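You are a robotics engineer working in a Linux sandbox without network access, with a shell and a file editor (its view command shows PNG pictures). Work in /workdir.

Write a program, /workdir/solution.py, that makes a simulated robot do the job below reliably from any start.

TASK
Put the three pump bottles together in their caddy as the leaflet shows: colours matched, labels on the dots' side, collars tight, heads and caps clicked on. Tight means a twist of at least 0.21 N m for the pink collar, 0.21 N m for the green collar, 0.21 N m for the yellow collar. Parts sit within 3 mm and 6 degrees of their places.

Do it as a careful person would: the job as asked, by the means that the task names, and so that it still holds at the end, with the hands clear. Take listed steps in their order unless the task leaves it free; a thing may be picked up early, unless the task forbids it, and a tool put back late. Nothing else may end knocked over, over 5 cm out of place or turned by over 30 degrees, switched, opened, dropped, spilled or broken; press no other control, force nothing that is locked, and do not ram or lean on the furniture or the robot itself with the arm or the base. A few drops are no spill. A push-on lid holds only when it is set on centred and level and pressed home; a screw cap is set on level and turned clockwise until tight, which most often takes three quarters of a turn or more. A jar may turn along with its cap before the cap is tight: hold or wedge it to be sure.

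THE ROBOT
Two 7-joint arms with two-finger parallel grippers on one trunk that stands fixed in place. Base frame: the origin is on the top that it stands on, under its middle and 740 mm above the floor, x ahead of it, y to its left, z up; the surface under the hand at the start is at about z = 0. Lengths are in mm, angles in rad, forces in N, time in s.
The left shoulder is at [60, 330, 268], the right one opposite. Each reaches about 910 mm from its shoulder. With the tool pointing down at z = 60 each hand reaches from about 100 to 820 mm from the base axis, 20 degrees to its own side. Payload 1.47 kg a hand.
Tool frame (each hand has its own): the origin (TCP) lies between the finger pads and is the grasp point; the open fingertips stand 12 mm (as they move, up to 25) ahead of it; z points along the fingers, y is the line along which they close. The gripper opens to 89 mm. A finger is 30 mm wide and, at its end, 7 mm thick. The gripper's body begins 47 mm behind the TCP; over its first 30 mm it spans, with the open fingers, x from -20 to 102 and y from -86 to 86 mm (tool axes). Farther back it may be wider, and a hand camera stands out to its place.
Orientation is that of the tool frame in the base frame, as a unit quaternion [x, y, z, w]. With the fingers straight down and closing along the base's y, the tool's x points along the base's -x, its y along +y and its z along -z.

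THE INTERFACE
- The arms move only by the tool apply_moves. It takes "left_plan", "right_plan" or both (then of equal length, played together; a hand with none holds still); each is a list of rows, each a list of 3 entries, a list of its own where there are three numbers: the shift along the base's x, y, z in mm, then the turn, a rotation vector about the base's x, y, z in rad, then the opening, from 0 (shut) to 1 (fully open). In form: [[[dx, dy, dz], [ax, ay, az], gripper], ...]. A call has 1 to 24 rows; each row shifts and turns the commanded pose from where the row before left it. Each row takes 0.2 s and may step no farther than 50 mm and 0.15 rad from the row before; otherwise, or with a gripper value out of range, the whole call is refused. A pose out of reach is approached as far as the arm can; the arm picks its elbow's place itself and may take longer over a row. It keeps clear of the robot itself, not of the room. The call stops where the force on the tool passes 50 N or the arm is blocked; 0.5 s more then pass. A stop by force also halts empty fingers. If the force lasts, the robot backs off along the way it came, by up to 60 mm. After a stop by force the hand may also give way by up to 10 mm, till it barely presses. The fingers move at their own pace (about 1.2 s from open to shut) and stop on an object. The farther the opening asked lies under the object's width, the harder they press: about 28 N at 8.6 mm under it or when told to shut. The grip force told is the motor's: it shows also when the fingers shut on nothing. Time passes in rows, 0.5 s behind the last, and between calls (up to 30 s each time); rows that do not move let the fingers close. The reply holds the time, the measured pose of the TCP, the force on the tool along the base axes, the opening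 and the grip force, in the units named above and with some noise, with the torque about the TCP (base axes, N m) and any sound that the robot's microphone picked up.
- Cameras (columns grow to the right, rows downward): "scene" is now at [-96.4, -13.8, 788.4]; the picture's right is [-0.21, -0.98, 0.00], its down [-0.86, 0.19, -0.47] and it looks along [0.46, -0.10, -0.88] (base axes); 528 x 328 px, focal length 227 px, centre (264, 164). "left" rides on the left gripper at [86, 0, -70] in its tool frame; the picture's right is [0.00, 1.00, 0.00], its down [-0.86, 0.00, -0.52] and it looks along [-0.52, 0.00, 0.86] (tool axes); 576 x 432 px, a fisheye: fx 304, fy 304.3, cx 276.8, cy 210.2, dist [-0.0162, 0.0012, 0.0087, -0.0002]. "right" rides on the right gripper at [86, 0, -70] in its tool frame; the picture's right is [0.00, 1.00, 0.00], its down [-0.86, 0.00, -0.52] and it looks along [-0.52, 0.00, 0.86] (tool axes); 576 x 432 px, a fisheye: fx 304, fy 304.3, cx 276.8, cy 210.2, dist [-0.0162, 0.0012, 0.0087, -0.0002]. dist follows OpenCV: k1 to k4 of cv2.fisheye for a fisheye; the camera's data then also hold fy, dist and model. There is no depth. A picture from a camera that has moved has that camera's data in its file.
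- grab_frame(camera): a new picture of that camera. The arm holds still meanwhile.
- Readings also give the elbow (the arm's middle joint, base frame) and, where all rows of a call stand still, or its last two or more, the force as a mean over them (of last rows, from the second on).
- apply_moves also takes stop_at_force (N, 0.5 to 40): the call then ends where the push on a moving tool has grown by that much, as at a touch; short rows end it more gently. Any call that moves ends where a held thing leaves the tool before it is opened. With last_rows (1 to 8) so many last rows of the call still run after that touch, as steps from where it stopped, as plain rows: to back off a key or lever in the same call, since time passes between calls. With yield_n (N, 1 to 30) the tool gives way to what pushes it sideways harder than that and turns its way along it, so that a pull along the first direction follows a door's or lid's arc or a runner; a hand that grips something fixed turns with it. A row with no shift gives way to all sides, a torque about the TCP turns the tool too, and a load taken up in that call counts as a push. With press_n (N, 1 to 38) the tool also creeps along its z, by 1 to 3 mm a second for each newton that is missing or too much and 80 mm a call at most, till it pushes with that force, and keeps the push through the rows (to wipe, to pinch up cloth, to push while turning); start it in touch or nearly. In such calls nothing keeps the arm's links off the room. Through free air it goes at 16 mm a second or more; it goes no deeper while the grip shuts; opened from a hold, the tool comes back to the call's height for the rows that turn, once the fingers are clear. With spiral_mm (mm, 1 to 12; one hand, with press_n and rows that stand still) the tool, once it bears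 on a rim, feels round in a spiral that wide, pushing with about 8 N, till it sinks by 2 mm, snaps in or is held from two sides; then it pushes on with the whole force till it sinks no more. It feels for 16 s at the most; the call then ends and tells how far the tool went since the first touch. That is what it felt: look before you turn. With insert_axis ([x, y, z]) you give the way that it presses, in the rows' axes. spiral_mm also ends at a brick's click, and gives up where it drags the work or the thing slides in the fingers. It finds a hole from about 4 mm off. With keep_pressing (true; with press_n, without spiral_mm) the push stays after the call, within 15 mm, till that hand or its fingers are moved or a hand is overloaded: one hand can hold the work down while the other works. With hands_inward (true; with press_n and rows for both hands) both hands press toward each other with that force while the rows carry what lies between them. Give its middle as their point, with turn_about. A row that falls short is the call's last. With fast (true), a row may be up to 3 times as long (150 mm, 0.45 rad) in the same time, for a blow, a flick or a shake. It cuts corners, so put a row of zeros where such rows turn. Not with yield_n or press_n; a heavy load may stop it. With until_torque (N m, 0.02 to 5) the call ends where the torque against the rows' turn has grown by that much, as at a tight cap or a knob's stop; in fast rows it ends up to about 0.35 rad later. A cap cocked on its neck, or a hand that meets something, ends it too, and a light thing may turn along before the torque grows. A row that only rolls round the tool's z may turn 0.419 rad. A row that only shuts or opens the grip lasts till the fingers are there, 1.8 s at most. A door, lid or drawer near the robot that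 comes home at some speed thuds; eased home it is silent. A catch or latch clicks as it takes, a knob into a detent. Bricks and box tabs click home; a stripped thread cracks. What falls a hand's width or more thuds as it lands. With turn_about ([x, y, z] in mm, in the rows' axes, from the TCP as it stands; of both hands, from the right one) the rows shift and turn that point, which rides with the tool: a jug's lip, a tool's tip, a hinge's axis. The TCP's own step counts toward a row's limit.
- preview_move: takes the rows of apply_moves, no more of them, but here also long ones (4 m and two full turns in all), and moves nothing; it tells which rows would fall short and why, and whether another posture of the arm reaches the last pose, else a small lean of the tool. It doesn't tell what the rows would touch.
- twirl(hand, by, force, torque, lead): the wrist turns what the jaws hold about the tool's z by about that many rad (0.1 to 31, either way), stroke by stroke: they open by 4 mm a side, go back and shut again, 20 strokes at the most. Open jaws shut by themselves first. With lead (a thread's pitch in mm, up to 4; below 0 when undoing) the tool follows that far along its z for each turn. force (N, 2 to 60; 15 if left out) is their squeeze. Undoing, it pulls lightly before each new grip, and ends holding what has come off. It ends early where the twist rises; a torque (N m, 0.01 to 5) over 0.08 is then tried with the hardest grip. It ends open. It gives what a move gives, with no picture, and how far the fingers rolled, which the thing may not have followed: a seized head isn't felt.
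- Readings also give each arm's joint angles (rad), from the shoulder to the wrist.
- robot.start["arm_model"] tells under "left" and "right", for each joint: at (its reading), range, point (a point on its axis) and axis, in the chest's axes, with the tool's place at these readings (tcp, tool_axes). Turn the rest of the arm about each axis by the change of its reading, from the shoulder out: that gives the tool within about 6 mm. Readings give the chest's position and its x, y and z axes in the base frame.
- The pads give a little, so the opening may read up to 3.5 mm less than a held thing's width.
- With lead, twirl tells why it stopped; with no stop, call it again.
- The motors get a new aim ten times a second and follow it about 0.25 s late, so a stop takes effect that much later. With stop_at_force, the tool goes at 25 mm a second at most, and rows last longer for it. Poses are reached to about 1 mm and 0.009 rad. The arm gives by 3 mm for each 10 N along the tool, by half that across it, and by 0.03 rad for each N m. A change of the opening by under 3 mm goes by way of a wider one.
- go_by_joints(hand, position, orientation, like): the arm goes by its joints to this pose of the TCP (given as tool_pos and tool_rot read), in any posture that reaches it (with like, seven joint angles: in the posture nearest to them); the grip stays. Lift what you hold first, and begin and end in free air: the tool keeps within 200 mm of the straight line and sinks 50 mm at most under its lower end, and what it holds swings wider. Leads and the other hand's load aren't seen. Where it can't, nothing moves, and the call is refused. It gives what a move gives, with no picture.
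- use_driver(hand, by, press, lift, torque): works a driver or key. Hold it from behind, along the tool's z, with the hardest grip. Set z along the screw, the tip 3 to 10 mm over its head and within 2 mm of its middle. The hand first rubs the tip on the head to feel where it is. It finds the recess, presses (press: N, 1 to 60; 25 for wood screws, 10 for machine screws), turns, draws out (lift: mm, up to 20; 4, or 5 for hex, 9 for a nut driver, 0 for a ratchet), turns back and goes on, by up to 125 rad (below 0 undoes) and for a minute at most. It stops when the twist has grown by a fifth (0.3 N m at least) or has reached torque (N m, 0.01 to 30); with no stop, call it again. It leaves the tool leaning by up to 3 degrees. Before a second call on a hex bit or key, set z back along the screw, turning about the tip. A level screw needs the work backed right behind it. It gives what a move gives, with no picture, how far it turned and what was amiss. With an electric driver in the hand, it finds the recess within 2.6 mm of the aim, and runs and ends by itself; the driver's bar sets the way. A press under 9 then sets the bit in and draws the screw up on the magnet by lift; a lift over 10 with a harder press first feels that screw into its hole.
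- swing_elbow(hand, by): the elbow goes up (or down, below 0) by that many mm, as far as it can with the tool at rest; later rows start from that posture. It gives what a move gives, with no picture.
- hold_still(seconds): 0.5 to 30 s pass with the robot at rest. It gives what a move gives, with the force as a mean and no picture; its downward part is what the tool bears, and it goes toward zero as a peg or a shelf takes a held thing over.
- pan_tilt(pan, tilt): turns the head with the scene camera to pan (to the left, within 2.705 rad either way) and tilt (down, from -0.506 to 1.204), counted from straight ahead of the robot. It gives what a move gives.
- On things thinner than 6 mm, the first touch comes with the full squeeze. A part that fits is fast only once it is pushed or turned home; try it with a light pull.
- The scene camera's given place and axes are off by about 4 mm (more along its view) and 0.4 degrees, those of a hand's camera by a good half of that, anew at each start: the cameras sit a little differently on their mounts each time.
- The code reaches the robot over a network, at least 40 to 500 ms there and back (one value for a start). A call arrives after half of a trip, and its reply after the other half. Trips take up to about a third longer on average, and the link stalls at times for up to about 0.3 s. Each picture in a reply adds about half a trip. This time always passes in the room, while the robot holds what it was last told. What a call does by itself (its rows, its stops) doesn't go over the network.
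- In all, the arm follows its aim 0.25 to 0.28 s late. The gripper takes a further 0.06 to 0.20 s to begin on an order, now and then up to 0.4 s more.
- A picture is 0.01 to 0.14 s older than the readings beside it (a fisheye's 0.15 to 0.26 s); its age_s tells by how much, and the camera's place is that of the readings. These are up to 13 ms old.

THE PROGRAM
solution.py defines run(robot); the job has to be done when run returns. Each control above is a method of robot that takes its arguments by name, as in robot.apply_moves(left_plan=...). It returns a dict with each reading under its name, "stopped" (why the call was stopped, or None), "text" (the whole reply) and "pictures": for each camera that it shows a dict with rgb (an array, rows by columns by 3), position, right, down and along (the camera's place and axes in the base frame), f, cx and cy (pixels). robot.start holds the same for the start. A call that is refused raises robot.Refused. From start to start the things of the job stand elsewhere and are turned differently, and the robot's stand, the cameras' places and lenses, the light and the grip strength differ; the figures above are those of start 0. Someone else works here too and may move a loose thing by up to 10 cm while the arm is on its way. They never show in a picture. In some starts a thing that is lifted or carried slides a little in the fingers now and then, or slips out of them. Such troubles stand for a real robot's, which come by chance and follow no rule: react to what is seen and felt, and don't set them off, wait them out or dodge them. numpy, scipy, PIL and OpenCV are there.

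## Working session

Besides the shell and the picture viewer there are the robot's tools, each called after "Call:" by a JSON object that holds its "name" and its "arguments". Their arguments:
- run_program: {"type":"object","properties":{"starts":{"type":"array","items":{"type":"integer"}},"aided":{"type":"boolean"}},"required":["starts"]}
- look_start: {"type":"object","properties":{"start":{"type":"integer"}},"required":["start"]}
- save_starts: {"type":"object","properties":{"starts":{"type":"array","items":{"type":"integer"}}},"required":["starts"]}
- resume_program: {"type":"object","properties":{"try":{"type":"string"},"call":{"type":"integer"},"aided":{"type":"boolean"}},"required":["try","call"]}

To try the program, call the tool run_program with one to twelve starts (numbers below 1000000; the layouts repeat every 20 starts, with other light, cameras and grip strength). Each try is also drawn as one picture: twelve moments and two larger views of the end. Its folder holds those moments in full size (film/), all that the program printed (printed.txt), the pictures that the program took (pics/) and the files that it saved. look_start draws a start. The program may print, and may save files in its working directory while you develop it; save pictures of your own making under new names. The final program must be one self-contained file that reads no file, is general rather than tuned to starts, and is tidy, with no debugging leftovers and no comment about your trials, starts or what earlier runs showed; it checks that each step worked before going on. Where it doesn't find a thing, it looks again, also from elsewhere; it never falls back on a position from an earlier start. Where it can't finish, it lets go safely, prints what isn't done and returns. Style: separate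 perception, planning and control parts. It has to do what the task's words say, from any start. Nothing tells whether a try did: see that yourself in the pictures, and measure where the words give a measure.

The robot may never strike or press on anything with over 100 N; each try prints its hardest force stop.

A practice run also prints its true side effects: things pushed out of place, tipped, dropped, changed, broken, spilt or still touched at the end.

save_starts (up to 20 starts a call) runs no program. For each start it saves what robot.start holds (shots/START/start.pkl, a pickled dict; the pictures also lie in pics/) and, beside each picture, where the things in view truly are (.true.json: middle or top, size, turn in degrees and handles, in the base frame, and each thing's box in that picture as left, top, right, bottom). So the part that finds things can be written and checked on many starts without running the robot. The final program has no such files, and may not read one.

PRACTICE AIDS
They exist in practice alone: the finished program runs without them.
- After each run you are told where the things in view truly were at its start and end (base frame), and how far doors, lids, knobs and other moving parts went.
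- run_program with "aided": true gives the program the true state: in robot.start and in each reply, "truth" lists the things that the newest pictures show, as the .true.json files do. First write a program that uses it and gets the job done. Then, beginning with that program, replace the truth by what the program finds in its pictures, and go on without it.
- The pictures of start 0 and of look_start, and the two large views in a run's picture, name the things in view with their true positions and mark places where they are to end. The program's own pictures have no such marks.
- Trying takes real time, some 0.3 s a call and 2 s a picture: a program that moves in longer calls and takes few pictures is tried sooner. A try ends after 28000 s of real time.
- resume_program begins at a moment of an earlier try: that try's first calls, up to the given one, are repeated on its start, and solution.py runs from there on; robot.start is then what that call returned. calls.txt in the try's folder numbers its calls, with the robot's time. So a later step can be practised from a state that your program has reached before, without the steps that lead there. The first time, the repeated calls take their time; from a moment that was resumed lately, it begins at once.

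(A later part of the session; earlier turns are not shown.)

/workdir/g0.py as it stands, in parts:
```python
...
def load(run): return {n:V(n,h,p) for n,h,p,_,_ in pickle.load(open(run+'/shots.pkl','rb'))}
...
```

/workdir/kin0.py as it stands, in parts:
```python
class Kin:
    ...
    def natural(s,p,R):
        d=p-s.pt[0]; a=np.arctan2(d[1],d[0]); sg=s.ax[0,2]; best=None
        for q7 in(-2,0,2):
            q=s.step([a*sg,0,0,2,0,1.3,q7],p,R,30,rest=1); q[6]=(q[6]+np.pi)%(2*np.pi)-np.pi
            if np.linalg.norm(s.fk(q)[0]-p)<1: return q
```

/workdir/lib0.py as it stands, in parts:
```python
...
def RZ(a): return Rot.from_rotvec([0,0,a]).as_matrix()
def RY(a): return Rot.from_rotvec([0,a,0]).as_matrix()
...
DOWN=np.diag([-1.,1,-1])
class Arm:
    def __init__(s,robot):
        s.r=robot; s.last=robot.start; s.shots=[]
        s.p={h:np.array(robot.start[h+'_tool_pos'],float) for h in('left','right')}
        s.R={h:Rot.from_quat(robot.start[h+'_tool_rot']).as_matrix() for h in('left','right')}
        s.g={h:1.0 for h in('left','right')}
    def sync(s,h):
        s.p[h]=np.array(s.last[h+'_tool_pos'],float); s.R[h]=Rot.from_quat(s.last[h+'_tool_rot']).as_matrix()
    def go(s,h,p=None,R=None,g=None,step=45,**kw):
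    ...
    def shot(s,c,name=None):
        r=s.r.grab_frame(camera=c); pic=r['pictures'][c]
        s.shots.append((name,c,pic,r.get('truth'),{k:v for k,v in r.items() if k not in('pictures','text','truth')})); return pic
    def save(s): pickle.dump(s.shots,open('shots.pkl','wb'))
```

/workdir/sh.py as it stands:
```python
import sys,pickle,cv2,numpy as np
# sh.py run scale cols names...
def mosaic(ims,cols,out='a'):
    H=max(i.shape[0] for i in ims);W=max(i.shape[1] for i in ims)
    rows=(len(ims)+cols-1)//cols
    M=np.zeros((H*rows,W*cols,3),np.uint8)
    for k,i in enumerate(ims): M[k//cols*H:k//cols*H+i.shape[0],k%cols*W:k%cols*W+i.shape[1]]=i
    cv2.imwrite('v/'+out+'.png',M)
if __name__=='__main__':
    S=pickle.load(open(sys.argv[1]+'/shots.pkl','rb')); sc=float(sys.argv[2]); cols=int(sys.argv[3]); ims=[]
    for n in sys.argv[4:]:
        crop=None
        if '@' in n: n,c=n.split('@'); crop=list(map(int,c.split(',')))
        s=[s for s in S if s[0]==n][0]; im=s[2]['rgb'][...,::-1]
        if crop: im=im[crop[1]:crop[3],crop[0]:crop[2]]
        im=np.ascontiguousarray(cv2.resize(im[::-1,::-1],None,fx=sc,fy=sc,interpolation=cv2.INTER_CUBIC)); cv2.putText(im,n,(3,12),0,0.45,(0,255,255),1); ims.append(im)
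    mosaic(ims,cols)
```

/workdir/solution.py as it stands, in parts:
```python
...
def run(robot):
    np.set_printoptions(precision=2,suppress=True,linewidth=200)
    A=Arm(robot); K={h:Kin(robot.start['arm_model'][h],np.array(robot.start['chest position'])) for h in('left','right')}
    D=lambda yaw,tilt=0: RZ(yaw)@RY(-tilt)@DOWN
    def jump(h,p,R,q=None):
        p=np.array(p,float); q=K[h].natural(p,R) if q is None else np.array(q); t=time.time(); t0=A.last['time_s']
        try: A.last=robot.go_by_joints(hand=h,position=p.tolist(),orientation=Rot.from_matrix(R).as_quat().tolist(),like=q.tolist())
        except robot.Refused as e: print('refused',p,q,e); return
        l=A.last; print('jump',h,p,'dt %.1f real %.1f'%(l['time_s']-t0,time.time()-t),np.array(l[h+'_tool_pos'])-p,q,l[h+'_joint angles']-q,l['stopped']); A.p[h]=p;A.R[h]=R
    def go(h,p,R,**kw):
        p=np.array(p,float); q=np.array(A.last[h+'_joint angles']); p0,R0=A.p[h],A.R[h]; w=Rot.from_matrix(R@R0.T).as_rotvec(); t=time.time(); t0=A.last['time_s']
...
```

```bash
cd /workdir && cat > exp0.py <<'E'
np.set_printoptions(precision=2,suppress=True,linewidth=200)
LOG=open('log.txt','w')
def log(*a): print(*a,file=LOG,flush=True)
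D=lambda yaw,tilt=0: RZ(yaw)@RY(-tilt)@DOWN
class X(Arm):
    def __init__(s,robot):
        super().__init__(robot)
        if 'arm_model' in robot.start: m=robot.start['arm_model']
        else: m=pickle.load(open('/workdir/shots/15/start.pkl','rb'))['arm_model']
        s.K={h:Kin(m[h],np.array([0,0,268.])) for h in('left','right')}; s.T={}; s.upd(robot.start)
    def upd(s,r):
        for t in r.get('truth') or []: s.T[t['name']]=t
    def rep(s,h,tag,*names):
        l=s.last; s.upd(l)
        extra={k:v for k,v in l.items() if not(k.startswith('left_') or k.startswith('right_') or k.startswith('chest') or k.startswith('head') or 'joints allow' in k or k in('text','truth','pictures','time_s')) and v is not None}
        log(tag,l['time_s'],l[h+'_tool_pos'],'F',l[h+'_wrist_force'],'M',l[h+'_moment'],'w',l[h+'_grip_width'],l[h+'_finger_force'],extra,*[(s.T[n]['centre'],s.T[n]['yaw'],s.T[n]['tilt']) for n in names])
    def jump(s,h,p,R):
        p=np.array(p,float); q=s.K[h].natural(p,R)
        s.last=s.r.go_by_joints(hand=h,position=p.tolist(),orientation=Rot.from_matrix(R).as_quat().tolist(),like=q.tolist()); s.p[h]=p;s.R[h]=R
    def rows(s,h,rows,**kw):
        s.last=s.r.apply_moves(**{h+'_plan':[[list(map(float,a)),list(map(float,b)),s.g[h]] for a,b in rows]},**kw); return s.last
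    def still(s,h,n=2,**kw): return s.rows(h,[([0,0,0],[0,0,0])]*n,**kw)
    def fine(s,h,p,R=None):
        R=s.R[h] if R is None else R
        s.go(h,p,R); s.still(h)
        e=np.array(p)-s.last[h+'_tool_pos']; w=Rot.from_matrix(R@Rot.from_quat(s.last[h+'_tool_rot']).as_matrix().T).as_rotvec()
        if np.linalg.norm(e)>.4 or np.linalg.norm(w)>.004:
            s.rows(h,[(e,w),([0,0,0],[0,0,0])]); log('   fine',e,w*1000,'->',np.array(p)-s.last[h+'_tool_pos'])
    def grip(s,h,w): s.g[h]=w/89; s.still(h,1)
    def down(s,h,d,f,step=5):
        n=math.ceil(d/step); s.rows(h,[([0,0,-d/n],[0,0,0])]*n,stop_at_force=f); s.sync(h)
    def pic(s,h,n):
        s.shot(h,n); s.shots[-1][4].update({k:v for k,v in s.last.items() if k not in('pictures','text','truth')}); s.save()
        for t in s.shots[-1][3] or []: s.T[t['name']]=t
    def P(s,n): return np.array(s.T[n]['centre'])
    def Y(s,n): return np.radians(s.T[n]['yaw'])
E
cat lib0.py kin0.py exp0.py > solution.py; cat >> solution.py <<'E'
def run(robot):
    A=X(robot); c='yellow'; B,U,C,H,K,CD=c+' bottle',c+' pump',c+' collar',c+' pump head',c+' travel cap','bottle caddy'
    k=robot.start['right_tool_pos'][2]; var={15:0,35:1,55:2}
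    T=np.array([395,-75,0.]); Z=np.array([0,0,1.]); xy=lambda p:np.array([p[0],p[1],0.])
    A.jump('right',[400,-330,300],D(-1.57))
    h='left'; b=A.P(B); y=A.Y(B)+np.pi
    A.jump(h,xy(b)+Z*230,D(y)); A.grip(h,70); A.fine(h,xy(b)+Z*(8+78)); A.grip(h,0); A.rep(h,'grasp',B); A.pic(h,'b_grasp')
    A.go(h,xy(b)+Z*200); A.rep(h,'lift',B); A.go(h,[350,150,200],D(y/2+np.pi/4)); A.go(h,T+Z*200,D(np.pi/2)); A.fine(h,T+Z*130); A.pic(h,'b_over'); A.rep(h,'over',B)
    A.down(h,55,6); A.rep(h,'in',B,CD); A.grip(h,62); A.rep(h,'open',B); A.go(h,T+Z*220); A.pic(h,'b_done'); A.rep(h,'up',B,CD)
    A.jump(h,[380,200,250],D(-np.pi/2))
    # pump
    h='right'; u=A.P(U); A.jump(h,xy(u)+Z*220,D(0)); A.grip(h,35); A.fine(h,xy(u)+Z*145); A.grip(h,0); A.rep(h,'grasp',U); A.pic(h,'u_grasp')
    A.go(h,xy(u)+Z*265); A.rep(h,'lift',U); A.fine(h,T+Z*250); A.pic(h,'u_over')
    A.go('left',[395,60,200],D(-np.pi/2,0.7)); A.still('left'); A.pic('left','u_side')
    A.go(h,T+Z*180); A.rep(h,'mid',U); A.down(h,50,4); A.rep(h,'in',U,B); A.grip(h,35); A.rep(h,'open',U); A.go(h,T+Z*220); A.still(h); A.pic(h,'u_done'); A.rep(h,'up',U,B); A.pic('left','u_side2')
    # collar
    u=A.P(C); A.go(h,xy(u)+Z*220); A.grip(h,50); A.fine(h,xy(u)+Z*28); A.grip(h,0); A.rep(h,'grasp',C); A.pic(h,'c_grasp')
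    A.go(h,xy(u)+Z*190); A.fine(h,T+Z*175); A.pic(h,'c_over'); A.pic('left','c_side'); A.rep(h,'over',C)
    A.down(h,60,5); A.rep(h,'on',C,U); A.pic('left','c_side2')
    for i in range(3):
        A.last=robot.twirl(hand=h,by=8,force=15,torque=0.3,lead=3); A.rep(h,'twirl',C,B,CD); log(A.last['text'][:300] if i==0 else '')
    A.sync(h); A.g[h]=0.6; A.go(h,T+Z*220,D(0)); A.still(h); A.pic(h,'c_done'); A.pic('left','c_side3')
    # head
    y=A.Y(H); u=A.P(H)+3*np.array([-np.sin(y),np.cos(y),0]); A.jump(h,xy(u)+Z*200,D(y+np.pi/2)); A.grip(h,40); A.fine(h,xy(u)+Z*28); A.grip(h,0); A.rep(h,'grasp',H); A.pic(h,'h_grasp')
    A.go(h,xy(u)+Z*190); A.go(h,T+Z*190,D(-1.2)); A.fine(h,T+Z*175,D(0)); A.pic(h,'h_over'); A.pic('left','h_side'); A.rep(h,'over',H)
    A.down(h,25,3,2); A.rep(h,'touch',H,U); A.pic('left','h_side1')
    for i in range(6): A.down(h,3,6,1); A.rep(h,'push',H,U)
    A.pic('left','h_side2'); A.grip(h,40); A.go(h,T+Z*240); A.still(h); A.pic(h,'h_done'); A.pic('left','h_side3'); A.rep(h,'up',H,U)
    # cap
    u=A.P(K); A.go('left',[400,250,250],D(-np.pi/2,0)); A.go(h,xy(u)+Z*240); A.grip(h,60); A.fine(h,xy(u)+Z*62); A.grip(h,0); A.rep(h,'grasp',K); A.pic(h,'k_grasp')
    A.go(h,xy(u)+Z*230); A.fine(h,T+Z*220); A.pic(h,'k_over'); A.go('left',[395,60,200],D(-np.pi/2,0.7)); A.still('left'); A.pic('left','k_side'); A.rep(h,'over',K)
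    A.down(h,80,3); A.rep(h,'touch',K); A.pic('left','k_side1')
    for i in range(6): A.down(h,3,6,1); A.rep(h,'push',K,B)
    A.grip(h,60); A.go(h,T+Z*260); A.still(h); A.pic(h,'k_done'); A.pic('left','k_side3'); A.rep(h,'up',K,H,C,U,B,CD)
E
```

```text
(no output)
```

Call:
{"name": "run_program", "arguments": {"starts": [15], "aided": true}}

```text
start 15: the program ran to its end; ended at 243 s after 121 calls; force stops 0; side effects: none; picture: runs/006_start15/film.png
truly, at the start (base frame, mm): bottle caddy middle [395.0, 0.0, 20.0], turned -90.0 degrees; pink bottle middle [128.0, 426.0, 53.0], turned -38.0 degrees; pink pump middle [463.0, -360.0, 83.0], turned -90.0 degrees; green bottle middle [641.0, 333.0, 53.0], turned -74.0 degrees; green pump middle [463.0, -220.0, 83.0], turned -90.0 degrees; yellow bottle middle [488.0, 320.0, 61.0], turned 162.0 degrees; yellow pump middle [463.0, -290.0, 83.0], turned -90.0 degrees; pink collar middle [183.0, -349.0, 9.0], turned 71.0 degrees; pink pump head middle [208.0, -62.0, 8.0], turned 161.0 degrees; pink travel cap middle [218.0, 120.0, 32.0], turned -92.0 degrees; green collar middle [422.0, -445.0, 9.0], turned -82.0 degrees; green pump head middle [385.0, -187.0, 16.0], turned -101.0 degrees; green travel cap middle [473.0, 120.0, 32.0], turned 104.0 degrees; yellow collar middle [291.0, -49.0, 9.0], turned -139.0 degrees; yellow pump head middle [222.0, -130.0, 8.0], turned 138.0 degrees; yellow travel cap middle [299.0, 114.0, 32.0], turned 19.0 degrees
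truly, at the end (base frame, mm): bottle caddy middle [395.0, 0.0, 20.0], turned -90.0 degrees; pink pump middle [463.0, -359.0, 83.0], turned -90.0 degrees; green bottle middle [641.0, 333.0, 53.0], turned -74.0 degrees; green pump middle [462.0, -219.0, 83.0], turned -90.0 degrees; yellow bottle middle [395.0, -75.0, 63.0], turned -90.0 degrees; yellow pump middle [396.0, -76.0, 83.0], turned -91.0 degrees; pink collar middle [183.0, -349.0, 9.0], turned 71.0 degrees; pink pump head middle [208.0, -62.0, 8.0], turned 161.0 degrees; pink travel cap middle [218.0, 120.0, 32.0], turned -92.0 degrees; green collar middle [422.0, -445.0, 9.0], turned -82.0 degrees; green pump head middle [384.0, -187.0, 16.0], turned -101.0 degrees; green travel cap middle [473.0, 120.0, 32.0], turned 104.0 degrees; yellow collar middle [395.0, -75.0, 113.0], turned -68.0 degrees; yellow pump head middle [393.0, -76.0, 144.0], turned -89.0 degrees; yellow travel cap middle [396.0, -76.0, 127.0], turned 18.0 degrees; bottle leaflet middle [622.0, 13.0, 133.0], turned -91.0 degrees
```

```bash
cd /workdir; cat runs/006_start15/log.txt | sed 's/\.0\b//g; s/, / /g'
```

```text
   fine [-1.6  1.4 -0.9] [-0.31 -1.97  1.02] -> [ 0.4 -0.5 -0.1]
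grasp 15.7 [487.7 320.5 86.2] F [-0.3 0.8 0.4] M [-0.02 0 -0.02] w 46.1 26.6 {} ([488 320 61] 162 0)
lift 17.2 [483.9 321.3 199.6] F [-0.6 0.2 -0.1] M [0.01 0.01 0.01] w 46.1 26.8 {} ([485 321 175] 162 0)
   fine [0.8 0.4 2.1] [0.   0.   2.83] -> [ 0.  -0.9 -0.7]
over 28.3 [395 -74.1 130.7] F [-0.4 0.4 -0.1] M [-0.01 -0.01 0.06] w 46.1 26 {} ([395 -74 105] -90 0)
in 31.3 [394.4 -74.4 88.3] F [0.3 -2.7 0.4] M [-0.12 0.02 0.01] w 46.1 26.6 {'stopped': "stopped in row 11 (left hand): the force on the tool changed by as much as was asked; the commanded pose now lies on the row's line as far along as the tool got" 'stopped in row 11 (left hand)': "the force on the tool changed by as much as was asked; the commanded pose now lies on the row's line as far along as the tool got"} ([394 -74 63] -90 0) ([395 0 20] -90 0)
open 32.5 [394.2 -72.6 88.3] F [-0.4 0.4 0.1] M [0.02 0 -0.01] w 61.9 0 {} ([394 -75 63] -90 0)
up 34 [395.4 -73.8 219.9] F [-0.1 0.5 -0.5] M [-0.01 0 0.01] w 61.9 0.1 {} ([394 -75 63] -90 0) ([395 0 20] -90 0)
   fine [0.3 1.9 0.5] [ 4. -2. -4.] -> [-0.9 -1.   0.3]
grasp 46.8 [463.7 -289 145.8] F [0.3 0.1 -0.1] M [0.02 -0.03 0.01] w 13.1 27.3 {} ([463 -289 83] -90 1)
lift 48.4 [465 -288.2 267] F [1.3 -0.8 0.4] M [0 0.01 0] w 13.1 26.8 {} ([464 -288 204] -90 1)
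   fine [-3.  -2.5 -1.7] [-6. -2.  6.] -> [ 0.  -0.6  0.5]
mid 56.6 [391 -74.2 179.5] F [0.1 -0.5 -0.5] M [-0.02 -0.01 -0.01] w 13 26.6 {} ([390 -75 116] -89 1)
in 59 [392.9 -74.4 146.2] F [1.1 -0.8 0.3] M [0.02 -0.02 -0.01] w 13 26.4 {'stopped': "stopped in row 9 (right hand): the force on the tool changed by as much as was asked; the commanded pose now lies on the row's line as far along as the tool got" 'stopped in row 9 (right hand)': "the force on the tool changed by as much as was asked; the commanded pose now lies on the row's line as far along as the tool got"} ([392 -75 83] -89 0) ([394 -75 63] -90 1)
open 60.3 [392.4 -74.7 146.1] F [-0.3 -0.2 0.4] M [0.02 -0.01 0.01] w 35.1 0 {} ([395 -75 83] -89 0)
up 62.4 [393.3 -75.3 219.8] F [-0.6 0 -0.2] M [0.02 -0.01 0.01] w 35.1 0 {} ([395 -75 83] -89 0) ([395 -75 63] -90 0)
   fine [-0.3  1.2 -0.7] [ 0.02 -8.    0.01] -> [-0.1 -0.4  1. ]
grasp 70.6 [291.1 -48.6 27] F [-0.8 0 0.3] M [0.03 0 -0.01] w 30.5 27.2 {} ([291 -49 9] -139 0)
   fine [ 1.3 -0.6 -0.1] [0. 0. 0.] -> [-0.5  0.3  0.2]
over 75.8 [395.5 -75.3 174.8] F [0.1 -0.6 0.5] M [0.01 0 -0.01] w 30.5 26.9 {} ([395 -75 157] -139 0)
on 78.6 [396.6 -76.3 141.8] F [-0.9 -0.3 -0.1] M [0.04 -0.01 0.02] w 29.8 26.6 {'stopped': "stopped in row 8 (right hand): the force on the tool changed by as much as was asked; the commanded pose now lies on the row's line as far along as the tool got" 'stopped in row 8 (right hand)': "the force on the tool changed by as much as was asked; the commanded pose now lies on the row's line as far along as the tool got"} ([396 -76 124] -137 6) ([394 -75 83] -89 3)
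twirl 99.9 [394.3 -75.5 140.3] F [-0.3 -0.4 0.3] M [0 0.02 -0.01] w 45.2 0.1 {'fingers rolled': 7.994 'strokes': 3} ([396 -75 120] 127 0) ([396 -75 63] -90 0) ([395 0 20] -90 0)
time_s: 99.9
left_tool_pos: [393.1 59.7 200.3]
left_tool_rot: [0.664 0.665 -0.241 0.243]
left_wrist_force: [1 -0.2 -1]
left_mean force: [0 -0.06 -0.07]
left_moment: [0 0.02 0]
left_grip_width: 61.9
left_finger_force: 0.1
left_joint angles: [0.67 -0.264 -0.204 2.541 0.913 0.
twirl 139.7 [394.1 -74.8 136.5] F [-0.3 0.2 -0.4] M [0.01 -0.02 0.01] w 45.2 0 {'fingers rolled': 7.994 'strokes': 4} ([395 -75 116] 28 0) ([395 -75 63] -92 0) ([395 0 20] -90 0)

twirl 170.1 [393.1 -74.2 133.6] F [0.6 -0.6 0] M [-0.05 -0.01 -0.04] w 45.2 0 {'fingers rolled': 7.994 'strokes': 4} ([395 -75 113] -70 0) ([395 -75 63] -92 0) ([395 0 20] -90 0)

   fine [ 1.09 -0.33  3.  ] [ 0.    0.   -0.11] -> [-0.81 -0.53 -1.  ]
grasp 184.9 [220.8 -131.6 28.9] F [0.2 0.4 0.3] M [0.02 0.02 -0.02] w 16.8 26.6 {} ([222 -130 8] 138 0)
   fine [-1.7 -0.8 -2.9] [ 2. -2.  6.] -> [0.4 0.4 0.1]
over 193.5 [394.6 -75.4 174.9] F [0 0.2 0.1] M [-0.01 0.03 -0.04] w 16.8 26.8 {} ([392 -76 153] -89 0)
touch 195.3 [394.8 -76 171.8] F [-1 0.4 0.2] M [0.03 -0.01 -0.04] w 16.8 27.6 {'stopped': "stopped in row 4 (right hand): the force on the tool changed by as much as was asked; the commanded pose now lies on the row's line as far along as the tool got" 'stopped in row 4 (right hand)': "the force on the tool changed by as much as was asked; the commanded pose now lies on the row's line as far along as the tool got"} ([393 -76 150] -89 0) ([395 -76 83] -92 0)
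push 196.8 [394.7 -75.5 171.7] F [-0.3 -0.5 4.4] M [-0.03 -0.02 0] w 16.8 26.2 {} ([393 -76 150] -89 0) ([396 -76 82] -92 0)
push 198.1 [395.2 -75.5 170] F [-0.7 -0.1 7.3] M [-0.03 0.03 -0.03] w 16.8 27.1 {} ([393 -75 149] -89 0) ([396 -76 82] -92 0)
push 199.4 [395.7 -75.3 167.1] F [-1.8 -0.3 7.7] M [0.05 0.07 -0.01] w 16.8 26.5 {'heard': 'snap'} ([394 -75 146] -89 0) ([396 -75 83] -91 0)
push 200.6 [395.8 -74.4 165.6] F [-1.7 -1.5 8.8] M [-0.04 0.01 -0.02] w 16.8 27 {} ([394 -74 144] -89 0) ([396 -75 83] -91 1)
push 201.9 [396.7 -74.9 164.9] F [-3 -1.3 13.1] M [-0.01 0.06 0.02] w 16.8 27 {} ([395 -75 144] -89 0) ([397 -75 83] -91 1)
push 203.3 [396.2 -75.3 165] F [-0.6 0.3 0.7] M [-0.04 0.02 0] w 16.8 27 {'stopped': "stopped in row 3 (right hand): the force on the tool changed by as much as was asked; the commanded pose now lies on the row's line as far along as the tool got" 'stopped in row 3 (right hand)': "the force on the tool changed by as much as was asked; the commanded pose now lies on the row's line as far along as the tool got"} ([394 -75 144] -89 0) ([397 -75 83] -91 0)
up 207.2 [391.6 -75.6 240.2] F [0.7 -0.9 -0.6] M [0 -0.02 -0.02] w 39.7 0.1 {} ([393 -75 144] -89 0) ([396 -75 83] -91 0)
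   fine [-0.8  0.9 -0.3] [ 2. -2.  0.] -> [1.5 1.  0.8]
grasp 217.8 [297.6 113 61.4] F [0.2 -0.6 0.2] M [0 -0.03 0.02] w 38.9 25.5 {} ([299 113 32] 19 0)
   fine [ 1.2 -2.   1.2] [ 2. -2.  0.] -> [-0.1  1.1  0.1]
over 226.4 [395 -75.9 219.9] F [-0.4 -0.2 -0.6] M [0 0 0] w 38.9 26.4 {} ([396 -76 191] 19 0)
touch 230.1 [393.8 -76.1 159.6] F [0.8 -0.4 -0.7] M [0.01 0 0.01] w 38.9 25.9 {'stopped': "stopped in row 14 (right hand): the force on the tool changed by as much as was asked; the commanded pose now lies on the row's line as far along as the tool got" 'stopped in row 14 (right hand)': "the force on the tool changed by as much as was asked; the commanded pose now lies on the row's line as far along as the tool got"} ([395 -76 131] 19 0)
push 231.6 [393.6 -76.6 157.5] F [-0.1 -0.3 -0.5] M [0.01 0.02 -0.01] w 38.9 26.2 {} ([395 -76 128] 19 0) ([395 -76 63] -90 0)
push 232.8 [394.1 -76.7 156.5] F [-0.9 0.8 3.7] M [0.02 0.06 -0.01] w 38.9 26.7 {} ([395 -76 127] 19 0) ([395 -76 63] -90 0)
push 234.4 [394.4 -76 156.5] F [-0.5 -0.8 1.2] M [-0.02 0.03 0.01] w 38.9 25.8 {'stopped': "stopped in row 3 (right hand): the force on the tool changed by as much as was asked; the commanded pose now lies on the row's line as far along as the tool got" 'stopped in row 3 (right hand)': "the force on the tool changed by as much as was asked; the commanded pose now lies on the row's line as far along as the tool got"} ([396 -76 127] 19 0) ([395 -76 63] -90 0)
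push 235.8 [394.6 -75.7 156.5] F [-1.4 -0.1 0.7] M [0.01 0.04 -0.03] w 38.9 26.1 {'stopped': "stopped in row 3 (right hand): the force on the tool changed by as much as was asked; the commanded pose now lies on the row's line as far along as the tool got" 'stopped in row 3 (right hand)': "the force on the tool changed by as much as was asked; the commanded pose now lies on the row's line as far along as the tool got"} ([396 -75 127] 19 0) ([395 -75 63] -90 0)
push 237.1 [394.3 -76 156.3] F [-0.1 0.6 4.6] M [0.03 0.05 -0.01] w 38.9 26.1 {} ([396 -76 127] 19 0) ([395 -76 63] -90 0)
push 238.5 [394.6 -75.8 156.4] F [-0.8 -1.8 1.4] M [-0.03 0.03 -0.03] w 38.9 25.8 {'stopped': "stopped in row 3 (right hand): the force on the tool changed by as much as was asked; the commanded pose now lies on the row's line as far along as the tool got" 'stopped in row 3 (right hand)': "the force on the tool changed by as much as was asked; the commanded pose now lies on the row's line as far along as the tool got"} ([396 -76 127] 19 0) ([395 -75 63] -90 0)
up 242.3 [397.5 -75.2 257.4] F [0.1 -0.1 -0.4] M [0.03 0.03 0.03] w 59.8 0 {} ([396 -76 127] 18 0) ([393 -76 144] -89 0) ([395 -75 113] -68 0) ([396 -76 83] -91 0) ([395 -75 63] -90 0) ([395 0 20] -90 0)
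```

```bash
cd /workdir && C=@160,60,400,380; python3 sh.py runs/006_start15 1.3 6 u_side$C u_side2$C c_side$C c_side2$C c_side3$C h_side$C h_side1$C h_side3$C k_side$C k_side1$C k_side3$C k_done$C b_over$C u_over$C c_over$C h_over$C k_over$C h_done$C
```

```text
(no output)
```

View /workdir/v/a.png

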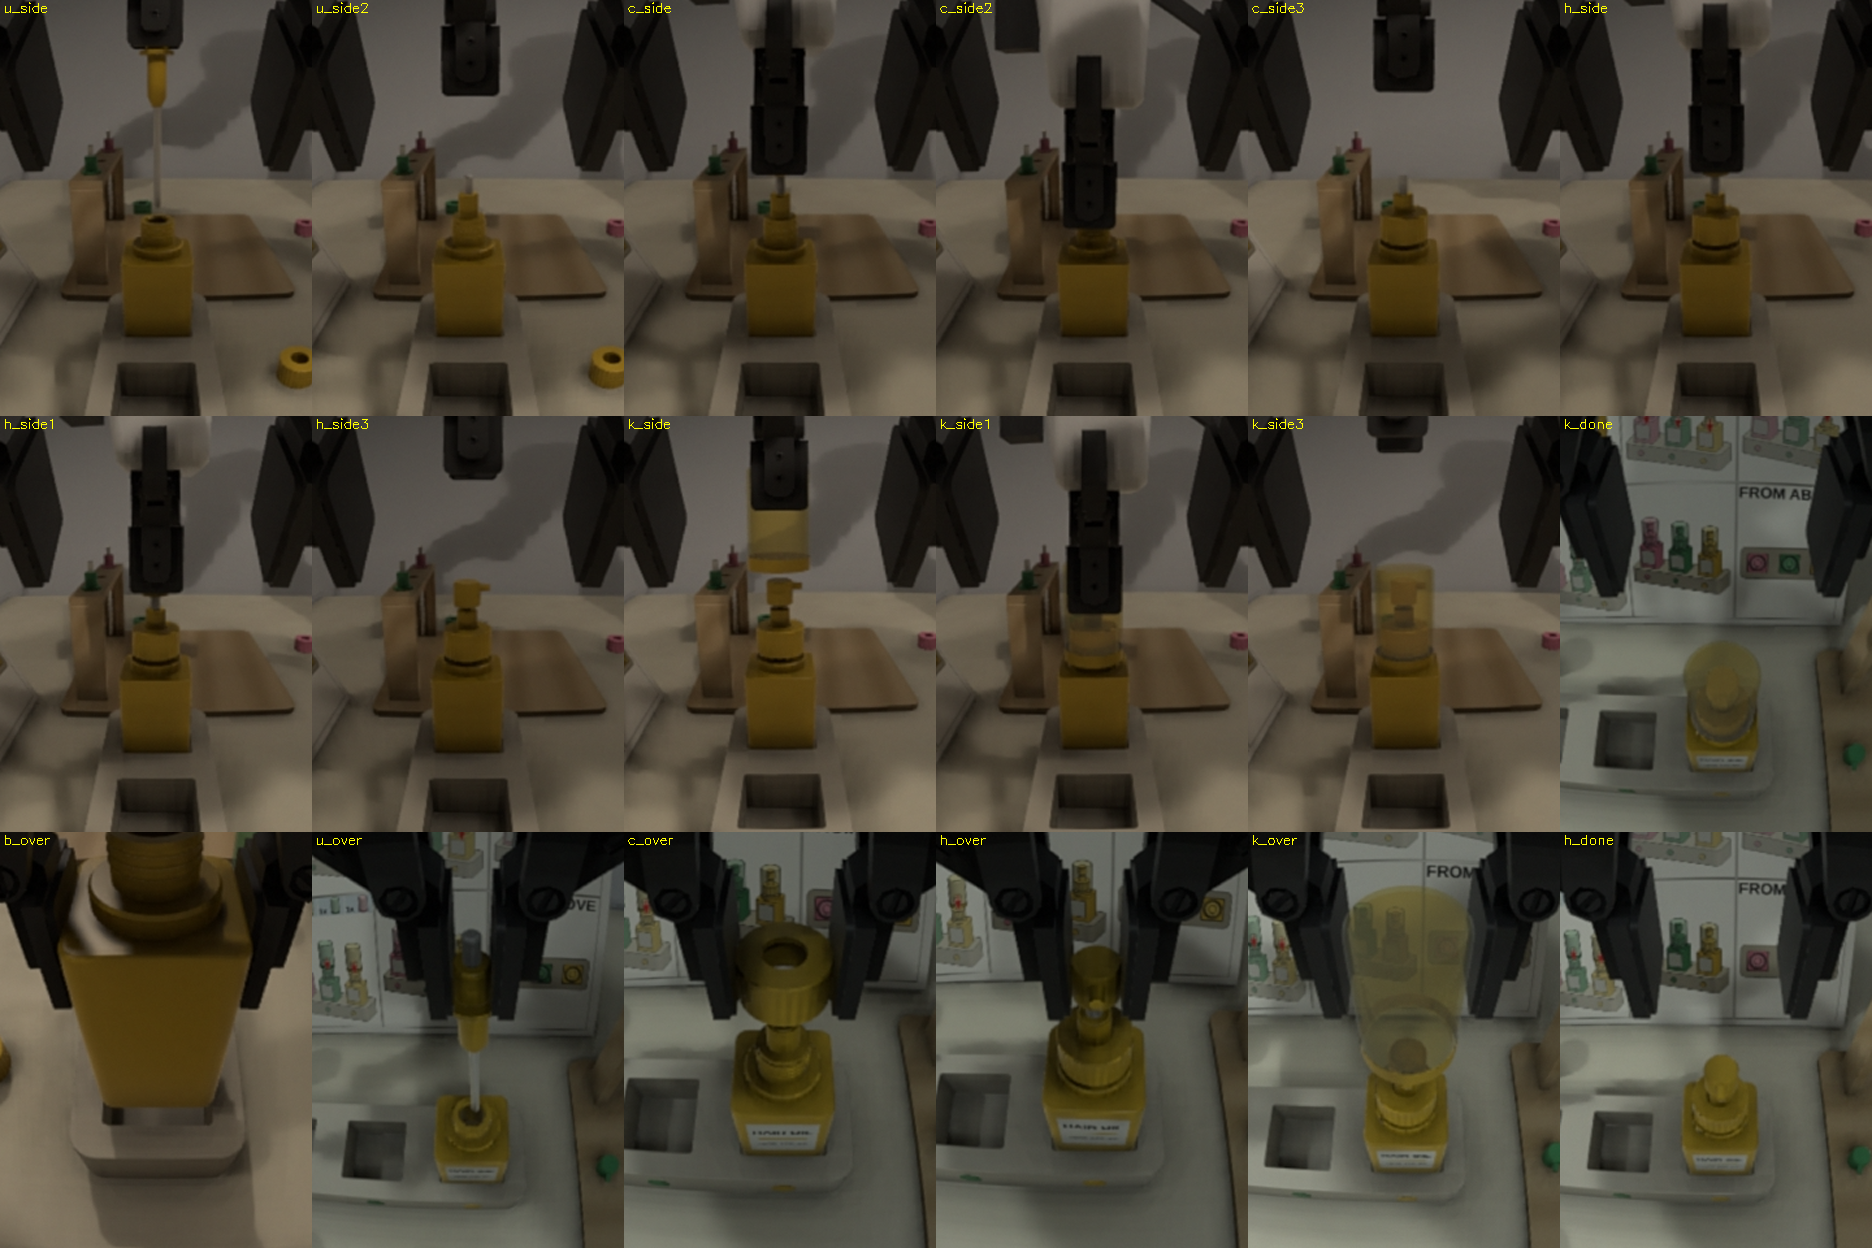

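```bash
cd /workdir && grep -n -E " (7[0-9])\.[0-9] s" runs/006_start15/calls.txt; cat lib0.py kin0.py exp0.py > solution.py; cat >> solution.py <<'E'
def run(robot):
    A=X(robot); c='yellow'; B,U,C,H,K,CD=c+' bottle',c+' pump',c+' collar',c+' pump head',c+' travel cap','bottle caddy'
    T=np.array([395,-75,0.]); Z=np.array([0,0,1.]); h='right'; A.g[h]=0; A.g['left']=0.7
    A.pic('left','x')
    A.fine(h,T+Z*146,D(0)); A.rep(h,'above',C,U,B)
    A.still(h,4,press_n=6); A.rep(h,'press',C,U,B)
    A.still(h,6,press_n=6); A.rep(h,'press',C,U,B)
    for i in range(3):
        A.rows(h,[([0,0,0],[0,0,-0.3])]*2,press_n=5,until_torque=0.15); A.rep(h,'roll cw',C,B)
    A.pic('left','c1')
    for i in range(4):
        A.last=robot.twirl(hand=h,by=6.28,force=15,torque=0.3,lead=4); A.rep(h,'twirl',C,B,CD); A.pic('left','t%d'%i)
    A.sync(h); A.g[h]=0.6; A.go(h,T+Z*200); A.pic('left','end')
E
sed -i "s/and v is not None}/and v is not None and not k.startswith('stopped in')}\n        if extra.get('stopped'): extra['stopped']=extra['stopped'].split('; the commanded')[0].replace('the force on the tool changed by as much as was asked','FORCE')/" exp0.py solution.py; sed -i "s#pickle.load(open('/workdir/shots/15/start.pkl','rb'))\['arm_model'\]#MODEL#" exp0.py solution.py; python3 - <<'E'
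import pickle
m=pickle.load(open('/workdir/shots/15/start.pkl','rb'))['arm_model']
for f in('/workdir/exp0.py','/workdir/solution.py'):
    s=open(f).read(); open(f,'w').write('MODEL='+repr(m)+'\n'+s)
E
```

```text
48:48 70.6 s apply_moves
49:49 70.8 s grab_frame
50:50 72.3 s apply_moves
51:51 73.7 s apply_moves
52:52 74.8 s apply_moves
53:53 75.8 s apply_moves
54:54 76.0 s grab_frame
55:55 76.2 s grab_frame
56:56 78.6 s apply_moves
57:57 78.8 s grab_frame
```

Call:
{"name": "resume_program", "arguments": {"try": "006_start15", "call": 53, "aided": true}}

```text
start 15: the program ran to its end; ended at 186 s after 20 calls; force stops 0; side effects: none; picture: runs/007_start15/film.png
truly, at the start (base frame, mm): bottle caddy middle [395.0, 0.0, 20.0], turned -90.0 degrees; pink bottle middle [128.0, 426.0, 53.0], turned -38.0 degrees; pink pump middle [463.0, -360.0, 83.0], turned -90.0 degrees; green bottle middle [641.0, 333.0, 53.0], turned -74.0 degrees; green pump middle [463.0, -220.0, 83.0], turned -90.0 degrees; yellow bottle middle [488.0, 320.0, 61.0], turned 162.0 degrees; yellow pump middle [463.0, -290.0, 83.0], turned -90.0 degrees; pink collar middle [183.0, -349.0, 9.0], turned 71.0 degrees; pink pump head middle [208.0, -62.0, 8.0], turned 161.0 degrees; pink travel cap middle [218.0, 120.0, 32.0], turned -92.0 degrees; green collar middle [422.0, -445.0, 9.0], turned -82.0 degrees; green pump head middle [385.0, -187.0, 16.0], turned -101.0 degrees; green travel cap middle [473.0, 120.0, 32.0], turned 104.0 degrees; yellow collar middle [291.0, -49.0, 9.0], turned -139.0 degrees; yellow pump head middle [222.0, -130.0, 8.0], turned 138.0 degrees; yellow travel cap middle [299.0, 114.0, 32.0], turned 19.0 degrees
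truly, at the end (base frame, mm): bottle caddy middle [395.0, 0.0, 20.0], turned -90.0 degrees; pink bottle middle [128.0, 426.0, 53.0], turned -38.0 degrees; pink pump middle [463.0, -359.0, 83.0], turned -90.0 degrees; green bottle middle [641.0, 333.0, 53.0], turned -74.0 degrees; green pump middle [462.0, -219.0, 83.0], turned -90.0 degrees; yellow bottle middle [395.0, -75.0, 63.0], turned -89.0 degrees; yellow pump middle [395.0, -75.0, 82.0], turned -88.0 degrees; pink collar middle [183.0, -349.0, 9.0], turned 71.0 degrees; pink pump head middle [208.0, -62.0, 8.0], turned 161.0 degrees; pink travel cap middle [218.0, 120.0, 32.0], turned -92.0 degrees; green collar middle [422.0, -445.0, 9.0], turned -82.0 degrees; green pump head middle [384.0, -187.0, 16.0], turned -101.0 degrees; green travel cap middle [473.0, 120.0, 32.0], turned 104.0 degrees; yellow collar middle [395.0, -75.0, 112.0], turned -153.0 degrees; yellow pump head middle [222.0, -130.0, 8.0], turned 138.0 degrees; yellow travel cap middle [299.0, 114.0, 32.0], turned 19.0 degrees
```

```bash
cd /workdir; cat runs/007*/log.txt | sed 's/\.0\b//g; s/, / /g'
```

```text
   fine [-2.   1.3 -0.8] [ 2. -2.  4.] -> [ 0.6 -0.2  0.6]
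above 79.1 [394.4 -74.8 145.4] F [-0.5 -0.2 -0.9] M [-0.02 0.05 0.03] w 30.6 26.7 {} ([394 -75 128] -139 1) ([395 -75 83] -89 0) ([395 -75 63] -90 0)
press 80.5 [396 -74.6 139.5] F [-1.5 -1.4 9.3] M [-0.07 0.07 0.01] w 30.6 27.2 {} ([396 -74 122] -139 0) ([395 -75 83] -89 1) ([395 -75 63] -90 1)
press 82.4 [395.9 -74.4 139.5] F [-1.2 -0.6 6.2] M [-0.08 0 -0.03] w 30.6 27.1 {} ([396 -74 122] -139 0) ([395 -74 83] -89 0) ([395 -74 63] -90 0)
roll cw 83.5 [395.2 -74.5 139] F [-0.3 -1.5 3] M [-0.05 0 0.03] w 30.6 26.7 {} ([395 -74 121] -173 0) ([395 -74 63] -90 0)
roll cw 84.5 [395.1 -74.4 138.7] F [-0.2 -0.9 3.6] M [0.01 0.04 0.02] w 30.6 27.3 {} ([395 -74 121] 153 0) ([395 -74 63] -90 0)
roll cw 85.6 [395.5 -74.5 138.5] F [-1.2 -1.4 4.4] M [0.05 0.07 0.04] w 30.6 26.9 {} ([396 -74 121] 119 0) ([395 -74 63] -91 0)
twirl 105.4 [394.8 -74.7 135.2] F [0.6 0.8 0] M [0.01 0 -0.01] w 45.2 0.2 {'fingers rolled': 6.283 'strokes': 3} ([395 -75 118] 120 0) ([395 -75 63] -92 0) ([395 0 20] -90 0)
twirl 134.6 [394.1 -74.8 133.1] F [0.8 0.2 0.4] M [-0.02 0 -0.01] w 45.2 0.1 {'fingers rolled': 6.283 'strokes': 3} ([395 -75 115] 120 0) ([395 -75 63] -92 0) ([395 0 20] -90 0)
twirl 171 [395.1 -74.6 130.2] F [-0.4 0.4 0.4] M [-0.03 -0.02 0.01] w 45.6 0 {'stopped': 'the twist at the wrist rose to the torque asked for' 'fingers rolled': 4.608 'strokes': 4} ([395 -75 112] -155 0) ([395 -75 63] -90 0) ([395 0 20] -90 0)
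twirl 184.5 [395.2 -74.6 130] F [0.6 -0.2 0] M [0.02 0.01 0.01] w 46.2 0 {'stopped': 'the twist at the wrist rose to the torque asked for' 'fingers rolled': 0.122 'strokes': 2} ([395 -75 112] -153 0) ([395 -75 63] -89 0) ([395 0 20] -90 0)
```

```bash
cd /workdir; ls . runs src; tail -8 runs/007_start15/calls.txt; cat exp0.py | tail -n +2 | head -20 | cut -c1-160
```

```text
.:
exp0.py
g0.py
geo_fit.py
k.py
kin0.py
lib0.py
m.py
mos.py
pics
runs
sh.py
shots
solution.py
src
start0
tr.py
v

runs:
002_start1
003_start1
004_start15
005_start1
005_start15
006_start15
007_start15

src:
66 134.6 s twirl
67 134.7 s grab_frame
68 171.0 s twirl
69 171.2 s grab_frame
70 184.5 s twirl
71 184.6 s grab_frame
72 185.8 s apply_moves
73 185.9 s grab_frame
np.set_printoptions(precision=2,suppress=True,linewidth=200)
LOG=open('log.txt','w')
def log(*a): print(*a,file=LOG,flush=True)
D=lambda yaw,tilt=0: RZ(yaw)@RY(-tilt)@DOWN
class X(Arm):
    def __init__(s,robot):
        super().__init__(robot)
        if 'arm_model' in robot.start: m=robot.start['arm_model']
        else: m=MODEL
        s.K={h:Kin(m[h],np.array([0,0,268.])) for h in('left','right')}; s.T={}; s.upd(robot.start)
    def upd(s,r):
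        for t in r.get('truth') or []: s.T[t['name']]=t
    def rep(s,h,tag,*names):
        l=s.last; s.upd(l)
        extra={k:v for k,v in l.items() if not(k.startswith('left_') or k.startswith('right_') or k.startswith('chest') or k.startswith('head') or 'joints allow
        if extra.get('stopped'): extra['stopped']=extra['stopped'].split('; the commanded')[0].replace('the force on the tool changed by as much as was asked','
        log(tag,l['time_s'],l[h+'_tool_pos'],'F',l[h+'_wrist_force'],'M',l[h+'_moment'],'w',l[h+'_grip_width'],l[h+'_finger_force'],extra,*[(s.T[n]['centre'],s.
    def jump(s,h,p,R):
        p=np.array(p,float); q=s.K[h].natural(p,R)
        s.last=s.r.go_by_joints(hand=h,position=p.tolist(),orientation=Rot.from_matrix(R).as_quat().tolist(),like=q.tolist()); s.p[h]=p;s.R[h]=R
```

```bash
cd /workdir && cat lib0.py kin0.py exp0.py > solution.py; cat >> solution.py <<'E'
def run(robot):
    A=X(robot); c='yellow'; B,U,C,H,K,CD=c+' bottle',c+' pump',c+' collar',c+' pump head',c+' travel cap','bottle caddy'
    T=np.array([395,-75,0.]); Z=np.array([0,0,1.]); h='right'; A.g[h]=.6; A.g['left']=0.7; xy=lambda p:np.array([p[0],p[1],0.])
    A.pic('left','x'); A.pic('scene','x')
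    # head, 2 mm off
    y=np.radians(138); u=np.array([220.8,-132.5,0]); A.jump(h,[300,-100,250],D(-1.5)); A.jump(h,xy(u)+Z*200,D(y+np.pi/2)); A.grip(h,40); A.fine(h,xy(u)+Z*29); A.grip(h,0); A.rep(h,'grasp',H)
    A.go(h,xy(u)+Z*190); A.go(h,T+Z*190,D(-1.2)); A.fine(h,T+Z*177+[1.5,1.5,0],D(0)); A.rep(h,'over',H,U)
    A.still(h,6,press_n=15,spiral_mm=4); A.rep(h,'spiral',H,U,B); log([l for l in A.last['text'].split('\n') if not l.startswith(('left','right','chest','head'))])
    A.sync(h); A.still(h,4,press_n=20); A.rep(h,'press',H,U,B); A.sync(h); A.still(h); A.rep(h,'rest',H)
    A.rows(h,[([0,0,1.5],[0,0,0])]*4,stop_at_force=4); A.rep(h,'pull',H,B); A.sync(h)
    A.rows(h,[([0,0,0],[0,0,.1])]*3,until_torque=0.06); A.rep(h,'roll',H,U,B); A.sync(h)
    A.grip(h,40); A.go(h,T+Z*240,D(0)); A.still(h); A.rep(h,'up',H,U,B)
    u=np.array([299,114,0]); A.go('left',[400,250,250],D(-np.pi/2,0)); A.go(h,xy(u)+Z*240); A.grip(h,60); A.fine(h,xy(u)+Z*62); A.grip(h,0); A.rep(h,'grasp',K)
    A.go(h,xy(u)+Z*230); A.go(h,T+Z*230); A.fine(h,T+Z*200+[1,1,0]); A.rep(h,'over',K)
    A.down(h,34,4); A.rep(h,'touch',K)
    for f in(4,8,12,16,20,25):
        A.still(h,6,press_n=f); A.rep(h,'press%d'%f,K,B)
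    A.sync(h); A.still(h); A.rep(h,'rest',K)
    A.rows(h,[([0,0,1.5],[0,0,0])]*4,stop_at_force=4); A.rep(h,'pull',K,B); A.sync(h)
    A.down(h,8,3,2); A.rep(h,'back',K,B)
    A.grip(h,60); A.go(h,T+Z*260); A.still(h); A.rep(h,'up',K,H,C,U,B,CD)
E
sed -i "s/s.shots\[-1\]\[4\].update/s.shots[-1][4].update/" solution.py
```

```text
(no output)
```

Call:
{"name": "resume_program", "arguments": {"try": "007_start15", "call": 72, "aided": true}}

```text
start 15: the program ran to its end; ended at 268 s after 47 calls; force stops 0; side effects: none; picture: runs/008_start15/film.png
truly, at the start (base frame, mm): bottle caddy middle [395.0, 0.0, 20.0], turned -90.0 degrees; pink bottle middle [128.0, 426.0, 53.0], turned -38.0 degrees; pink pump middle [463.0, -360.0, 83.0], turned -90.0 degrees; green bottle middle [641.0, 333.0, 53.0], turned -74.0 degrees; green pump middle [463.0, -220.0, 83.0], turned -90.0 degrees; yellow bottle middle [488.0, 320.0, 61.0], turned 162.0 degrees; yellow pump middle [463.0, -290.0, 83.0], turned -90.0 degrees; pink collar middle [183.0, -349.0, 9.0], turned 71.0 degrees; pink pump head middle [208.0, -62.0, 8.0], turned 161.0 degrees; pink travel cap middle [218.0, 120.0, 32.0], turned -92.0 degrees; green collar middle [422.0, -445.0, 9.0], turned -82.0 degrees; green pump head middle [385.0, -187.0, 16.0], turned -101.0 degrees; green travel cap middle [473.0, 120.0, 32.0], turned 104.0 degrees; yellow collar middle [291.0, -49.0, 9.0], turned -139.0 degrees; yellow pump head middle [222.0, -130.0, 8.0], turned 138.0 degrees; yellow travel cap middle [299.0, 114.0, 32.0], turned 19.0 degrees
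truly, at the end (base frame, mm): bottle caddy middle [395.0, 0.0, 20.0], turned -90.0 degrees; pink pump middle [463.0, -359.0, 83.0], turned -90.0 degrees; green bottle middle [641.0, 333.0, 53.0], turned -74.0 degrees; green pump middle [462.0, -219.0, 83.0], turned -90.0 degrees; yellow bottle middle [394.0, -75.0, 63.0], turned -90.0 degrees; yellow pump middle [395.0, -75.0, 82.0], turned -89.0 degrees; pink collar middle [183.0, -349.0, 9.0], turned 71.0 degrees; pink pump head middle [208.0, -62.0, 8.0], turned 161.0 degrees; pink travel cap middle [218.0, 120.0, 32.0], turned -92.0 degrees; green collar middle [422.0, -445.0, 9.0], turned -82.0 degrees; green pump head middle [384.0, -187.0, 16.0], turned -101.0 degrees; green travel cap middle [473.0, 120.0, 32.0], turned 104.0 degrees; yellow collar middle [394.0, -75.0, 112.0], turned -154.0 degrees; yellow pump head middle [469.0, -44.0, 7.0], turned 130.0 degrees; yellow travel cap middle [394.0, -75.0, 126.0], turned 17.0 degrees; bottle board middle [375.0, 290.0, 4.0], turned -90.0 degrees
```

```bash
cd /workdir; cat runs/008*/log.txt | sed 's/\.0\b//g; s/, / /g'
```

```text
   fine [ 2.1  0.2 -2.2] [ 2.84  3.46 -0.93] -> [-1.2 -0.1  0.3]
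grasp 197.1 [222 -132.4 28.6] F [-0.5 -0.2 0.2] M [0 -0.01 0.01] w 16.8 26.9 {} ([223 -131 8] 139 0)
   fine [-2.8 -0.2  3.6] [6. 0. 2.] -> [ 0.5 -0.5 -0.2]
over 205.5 [396 -73 177.2] F [-0.7 -0.4 0.2] M [-0.02 0.01 0] w 16.8 27.2 {} ([394 -73 156] -89 0) ([395 -75 82] -88 0)
spiral 223 [396.6 -72.4 172.8] F [-0.4 0.4 8.4] M [-0.08 0.05 0.02] w 16.8 26.9 {'the right tool went since the first touch': [-0.4 -0.1 -0.2]} ([395 -72 152] -89 1) ([395 -75 82] -89 0) ([395 -75 63] -90 0)
['time_s: 223' 'the right tool went since the first touch: [-0.4 -0.1 -0.2]']
press 224.5 [399.4 -72.1 170] F [0.6 -0.6 16.6] M [-0.08 0.04 -0.01] w 16.8 26.5 {} ([398 -72 151] -90 14) ([395 -75 82] -89 0) ([395 -75 63] -90 0)
rest 225.5 [399.7 -72 169.9] F [2 0.5 17.2] M [-0.06 -0.02 0.06] w 16.8 27.5 {} ([398 -72 151] -90 14)
pull 226.6 [400.1 -72 170.6] F [0.6 0.2 1.4] M [0 0.03 -0.03] w 16.8 26.8 {'stopped': 'stopped in row 2 (right hand): FORCE'} ([399 -72 152] -90 14) ([394 -75 63] -90 0)
roll 227.8 [399.6 -72.9 170.8] F [-0.6 -0.1 0.5] M [0.02 -0.01 -0.03] w 16.8 26.6 {} ([398 -73 152] -73 14) ([395 -76 83] -89 1) ([394 -75 63] -90 1)
up 231.4 [397.7 -73.8 238.7] F [-0.5 0.2 1.1] M [-0.03 0.01 0.01] w 39.3 0.1 {} ([469 -44 7] 130 90) ([395 -75 82] -89 0) ([394 -75 63] -90 0)
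   fine [-2.8 -2.1 -1.4] [4. 0. 0.] -> [ 0.9 -0.3  0.6]
grasp 241.6 [298.1 114.3 61.4] F [-0.6 0.5 0.1] M [0 0.03 -0.05] w 39 25.7 {} ([299 114 32] 18 0)
   fine [2.7 0.3 0.6] [-6. -2.  0.] -> [0.  0.3 1.2]
over 247.7 [396 -74.3 198.8] F [0 0.5 -0.6] M [0 0.03 0] w 39 26.5 {} ([397 -74 169] 18 0)
touch 249.4 [395.9 -74.2 181.2] F [0.1 1 0] M [0.03 0.03 0.01] w 39 26.3 {'stopped': 'stopped in row 5 (right hand): FORCE'} ([397 -74 152] 18 1)
press4 251.3 [396.2 -74.1 172.7] F [-0.6 0.2 -0.3] M [-0.02 -0.02 0.01] w 39 26.4 {} ([397 -74 144] 18 1) ([395 -75 63] -90 0)
press8 253.1 [396.6 -73.9 159.3] F [-0.9 -2.2 6.9] M [-0.16 0.17 -0.01] w 39 25.7 {} ([397 -74 130] 18 2) ([395 -75 63] -90 0)
press12 255 [397.8 -73.7 155.9] F [-2.6 -3.1 12.3] M [-0.16 0.08 0.08] w 39 26.5 {'heard': 'snap'} ([398 -74 127] 18 2) ([396 -74 64] -90 2)
press16 256.9 [397.8 -73.6 155.8] F [-4.6 -3.7 16] M [-0.28 0.07 0.06] w 39 26.3 {} ([398 -74 127] 18 2) ([396 -74 64] -90 2)
press20 258.7 [398.1 -73.5 155.8] F [-4.9 -5 20.2] M [-0.28 0.15 0.05] w 39 26.8 {} ([398 -73 127] 18 2) ([396 -74 64] -90 2)
press25 260.6 [399.2 -73.2 153.2] F [-5 -6.2 23.5] M [-0.21 0.09 0.05] w 38.7 26.4 {} ([399 -73 127] 16 2) ([396 -74 64] -90 2)
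rest 261.6 [399.1 -73.2 153] F [-4 -5.4 23.4] M [-0.19 0.07 0.09] w 38.7 25.4 {} ([399 -73 127] 16 2)
pull 262.7 [399 -73.7 153.2] F [-0.4 -0.9 1] M [-0.02 0 0.02] w 38.7 25.7 {'stopped': 'stopped in row 2 (right hand): FORCE'} ([399 -74 127] 16 2) ([396 -75 64] -90 2)
back 263.8 [399 -73.7 153.2] F [0.3 0 0.7] M [0 -0.03 0.03] w 38.7 26.2 {'stopped': 'stopped in row 2 (right hand): FORCE'} ([399 -74 127] 16 2) ([396 -74 64] -90 2)
up 267.5 [397.5 -74.4 260] F [-0.6 0.6 0.1] M [0 0 0.01] w 59.8 0 {} ([394 -75 126] 17 0) ([469 -44 7] 130 90) ([394 -75 112] -154 0) ([395 -75 82] -89 0) ([394 -75 63] -90 0) ([395 0 20] -90 0)
```

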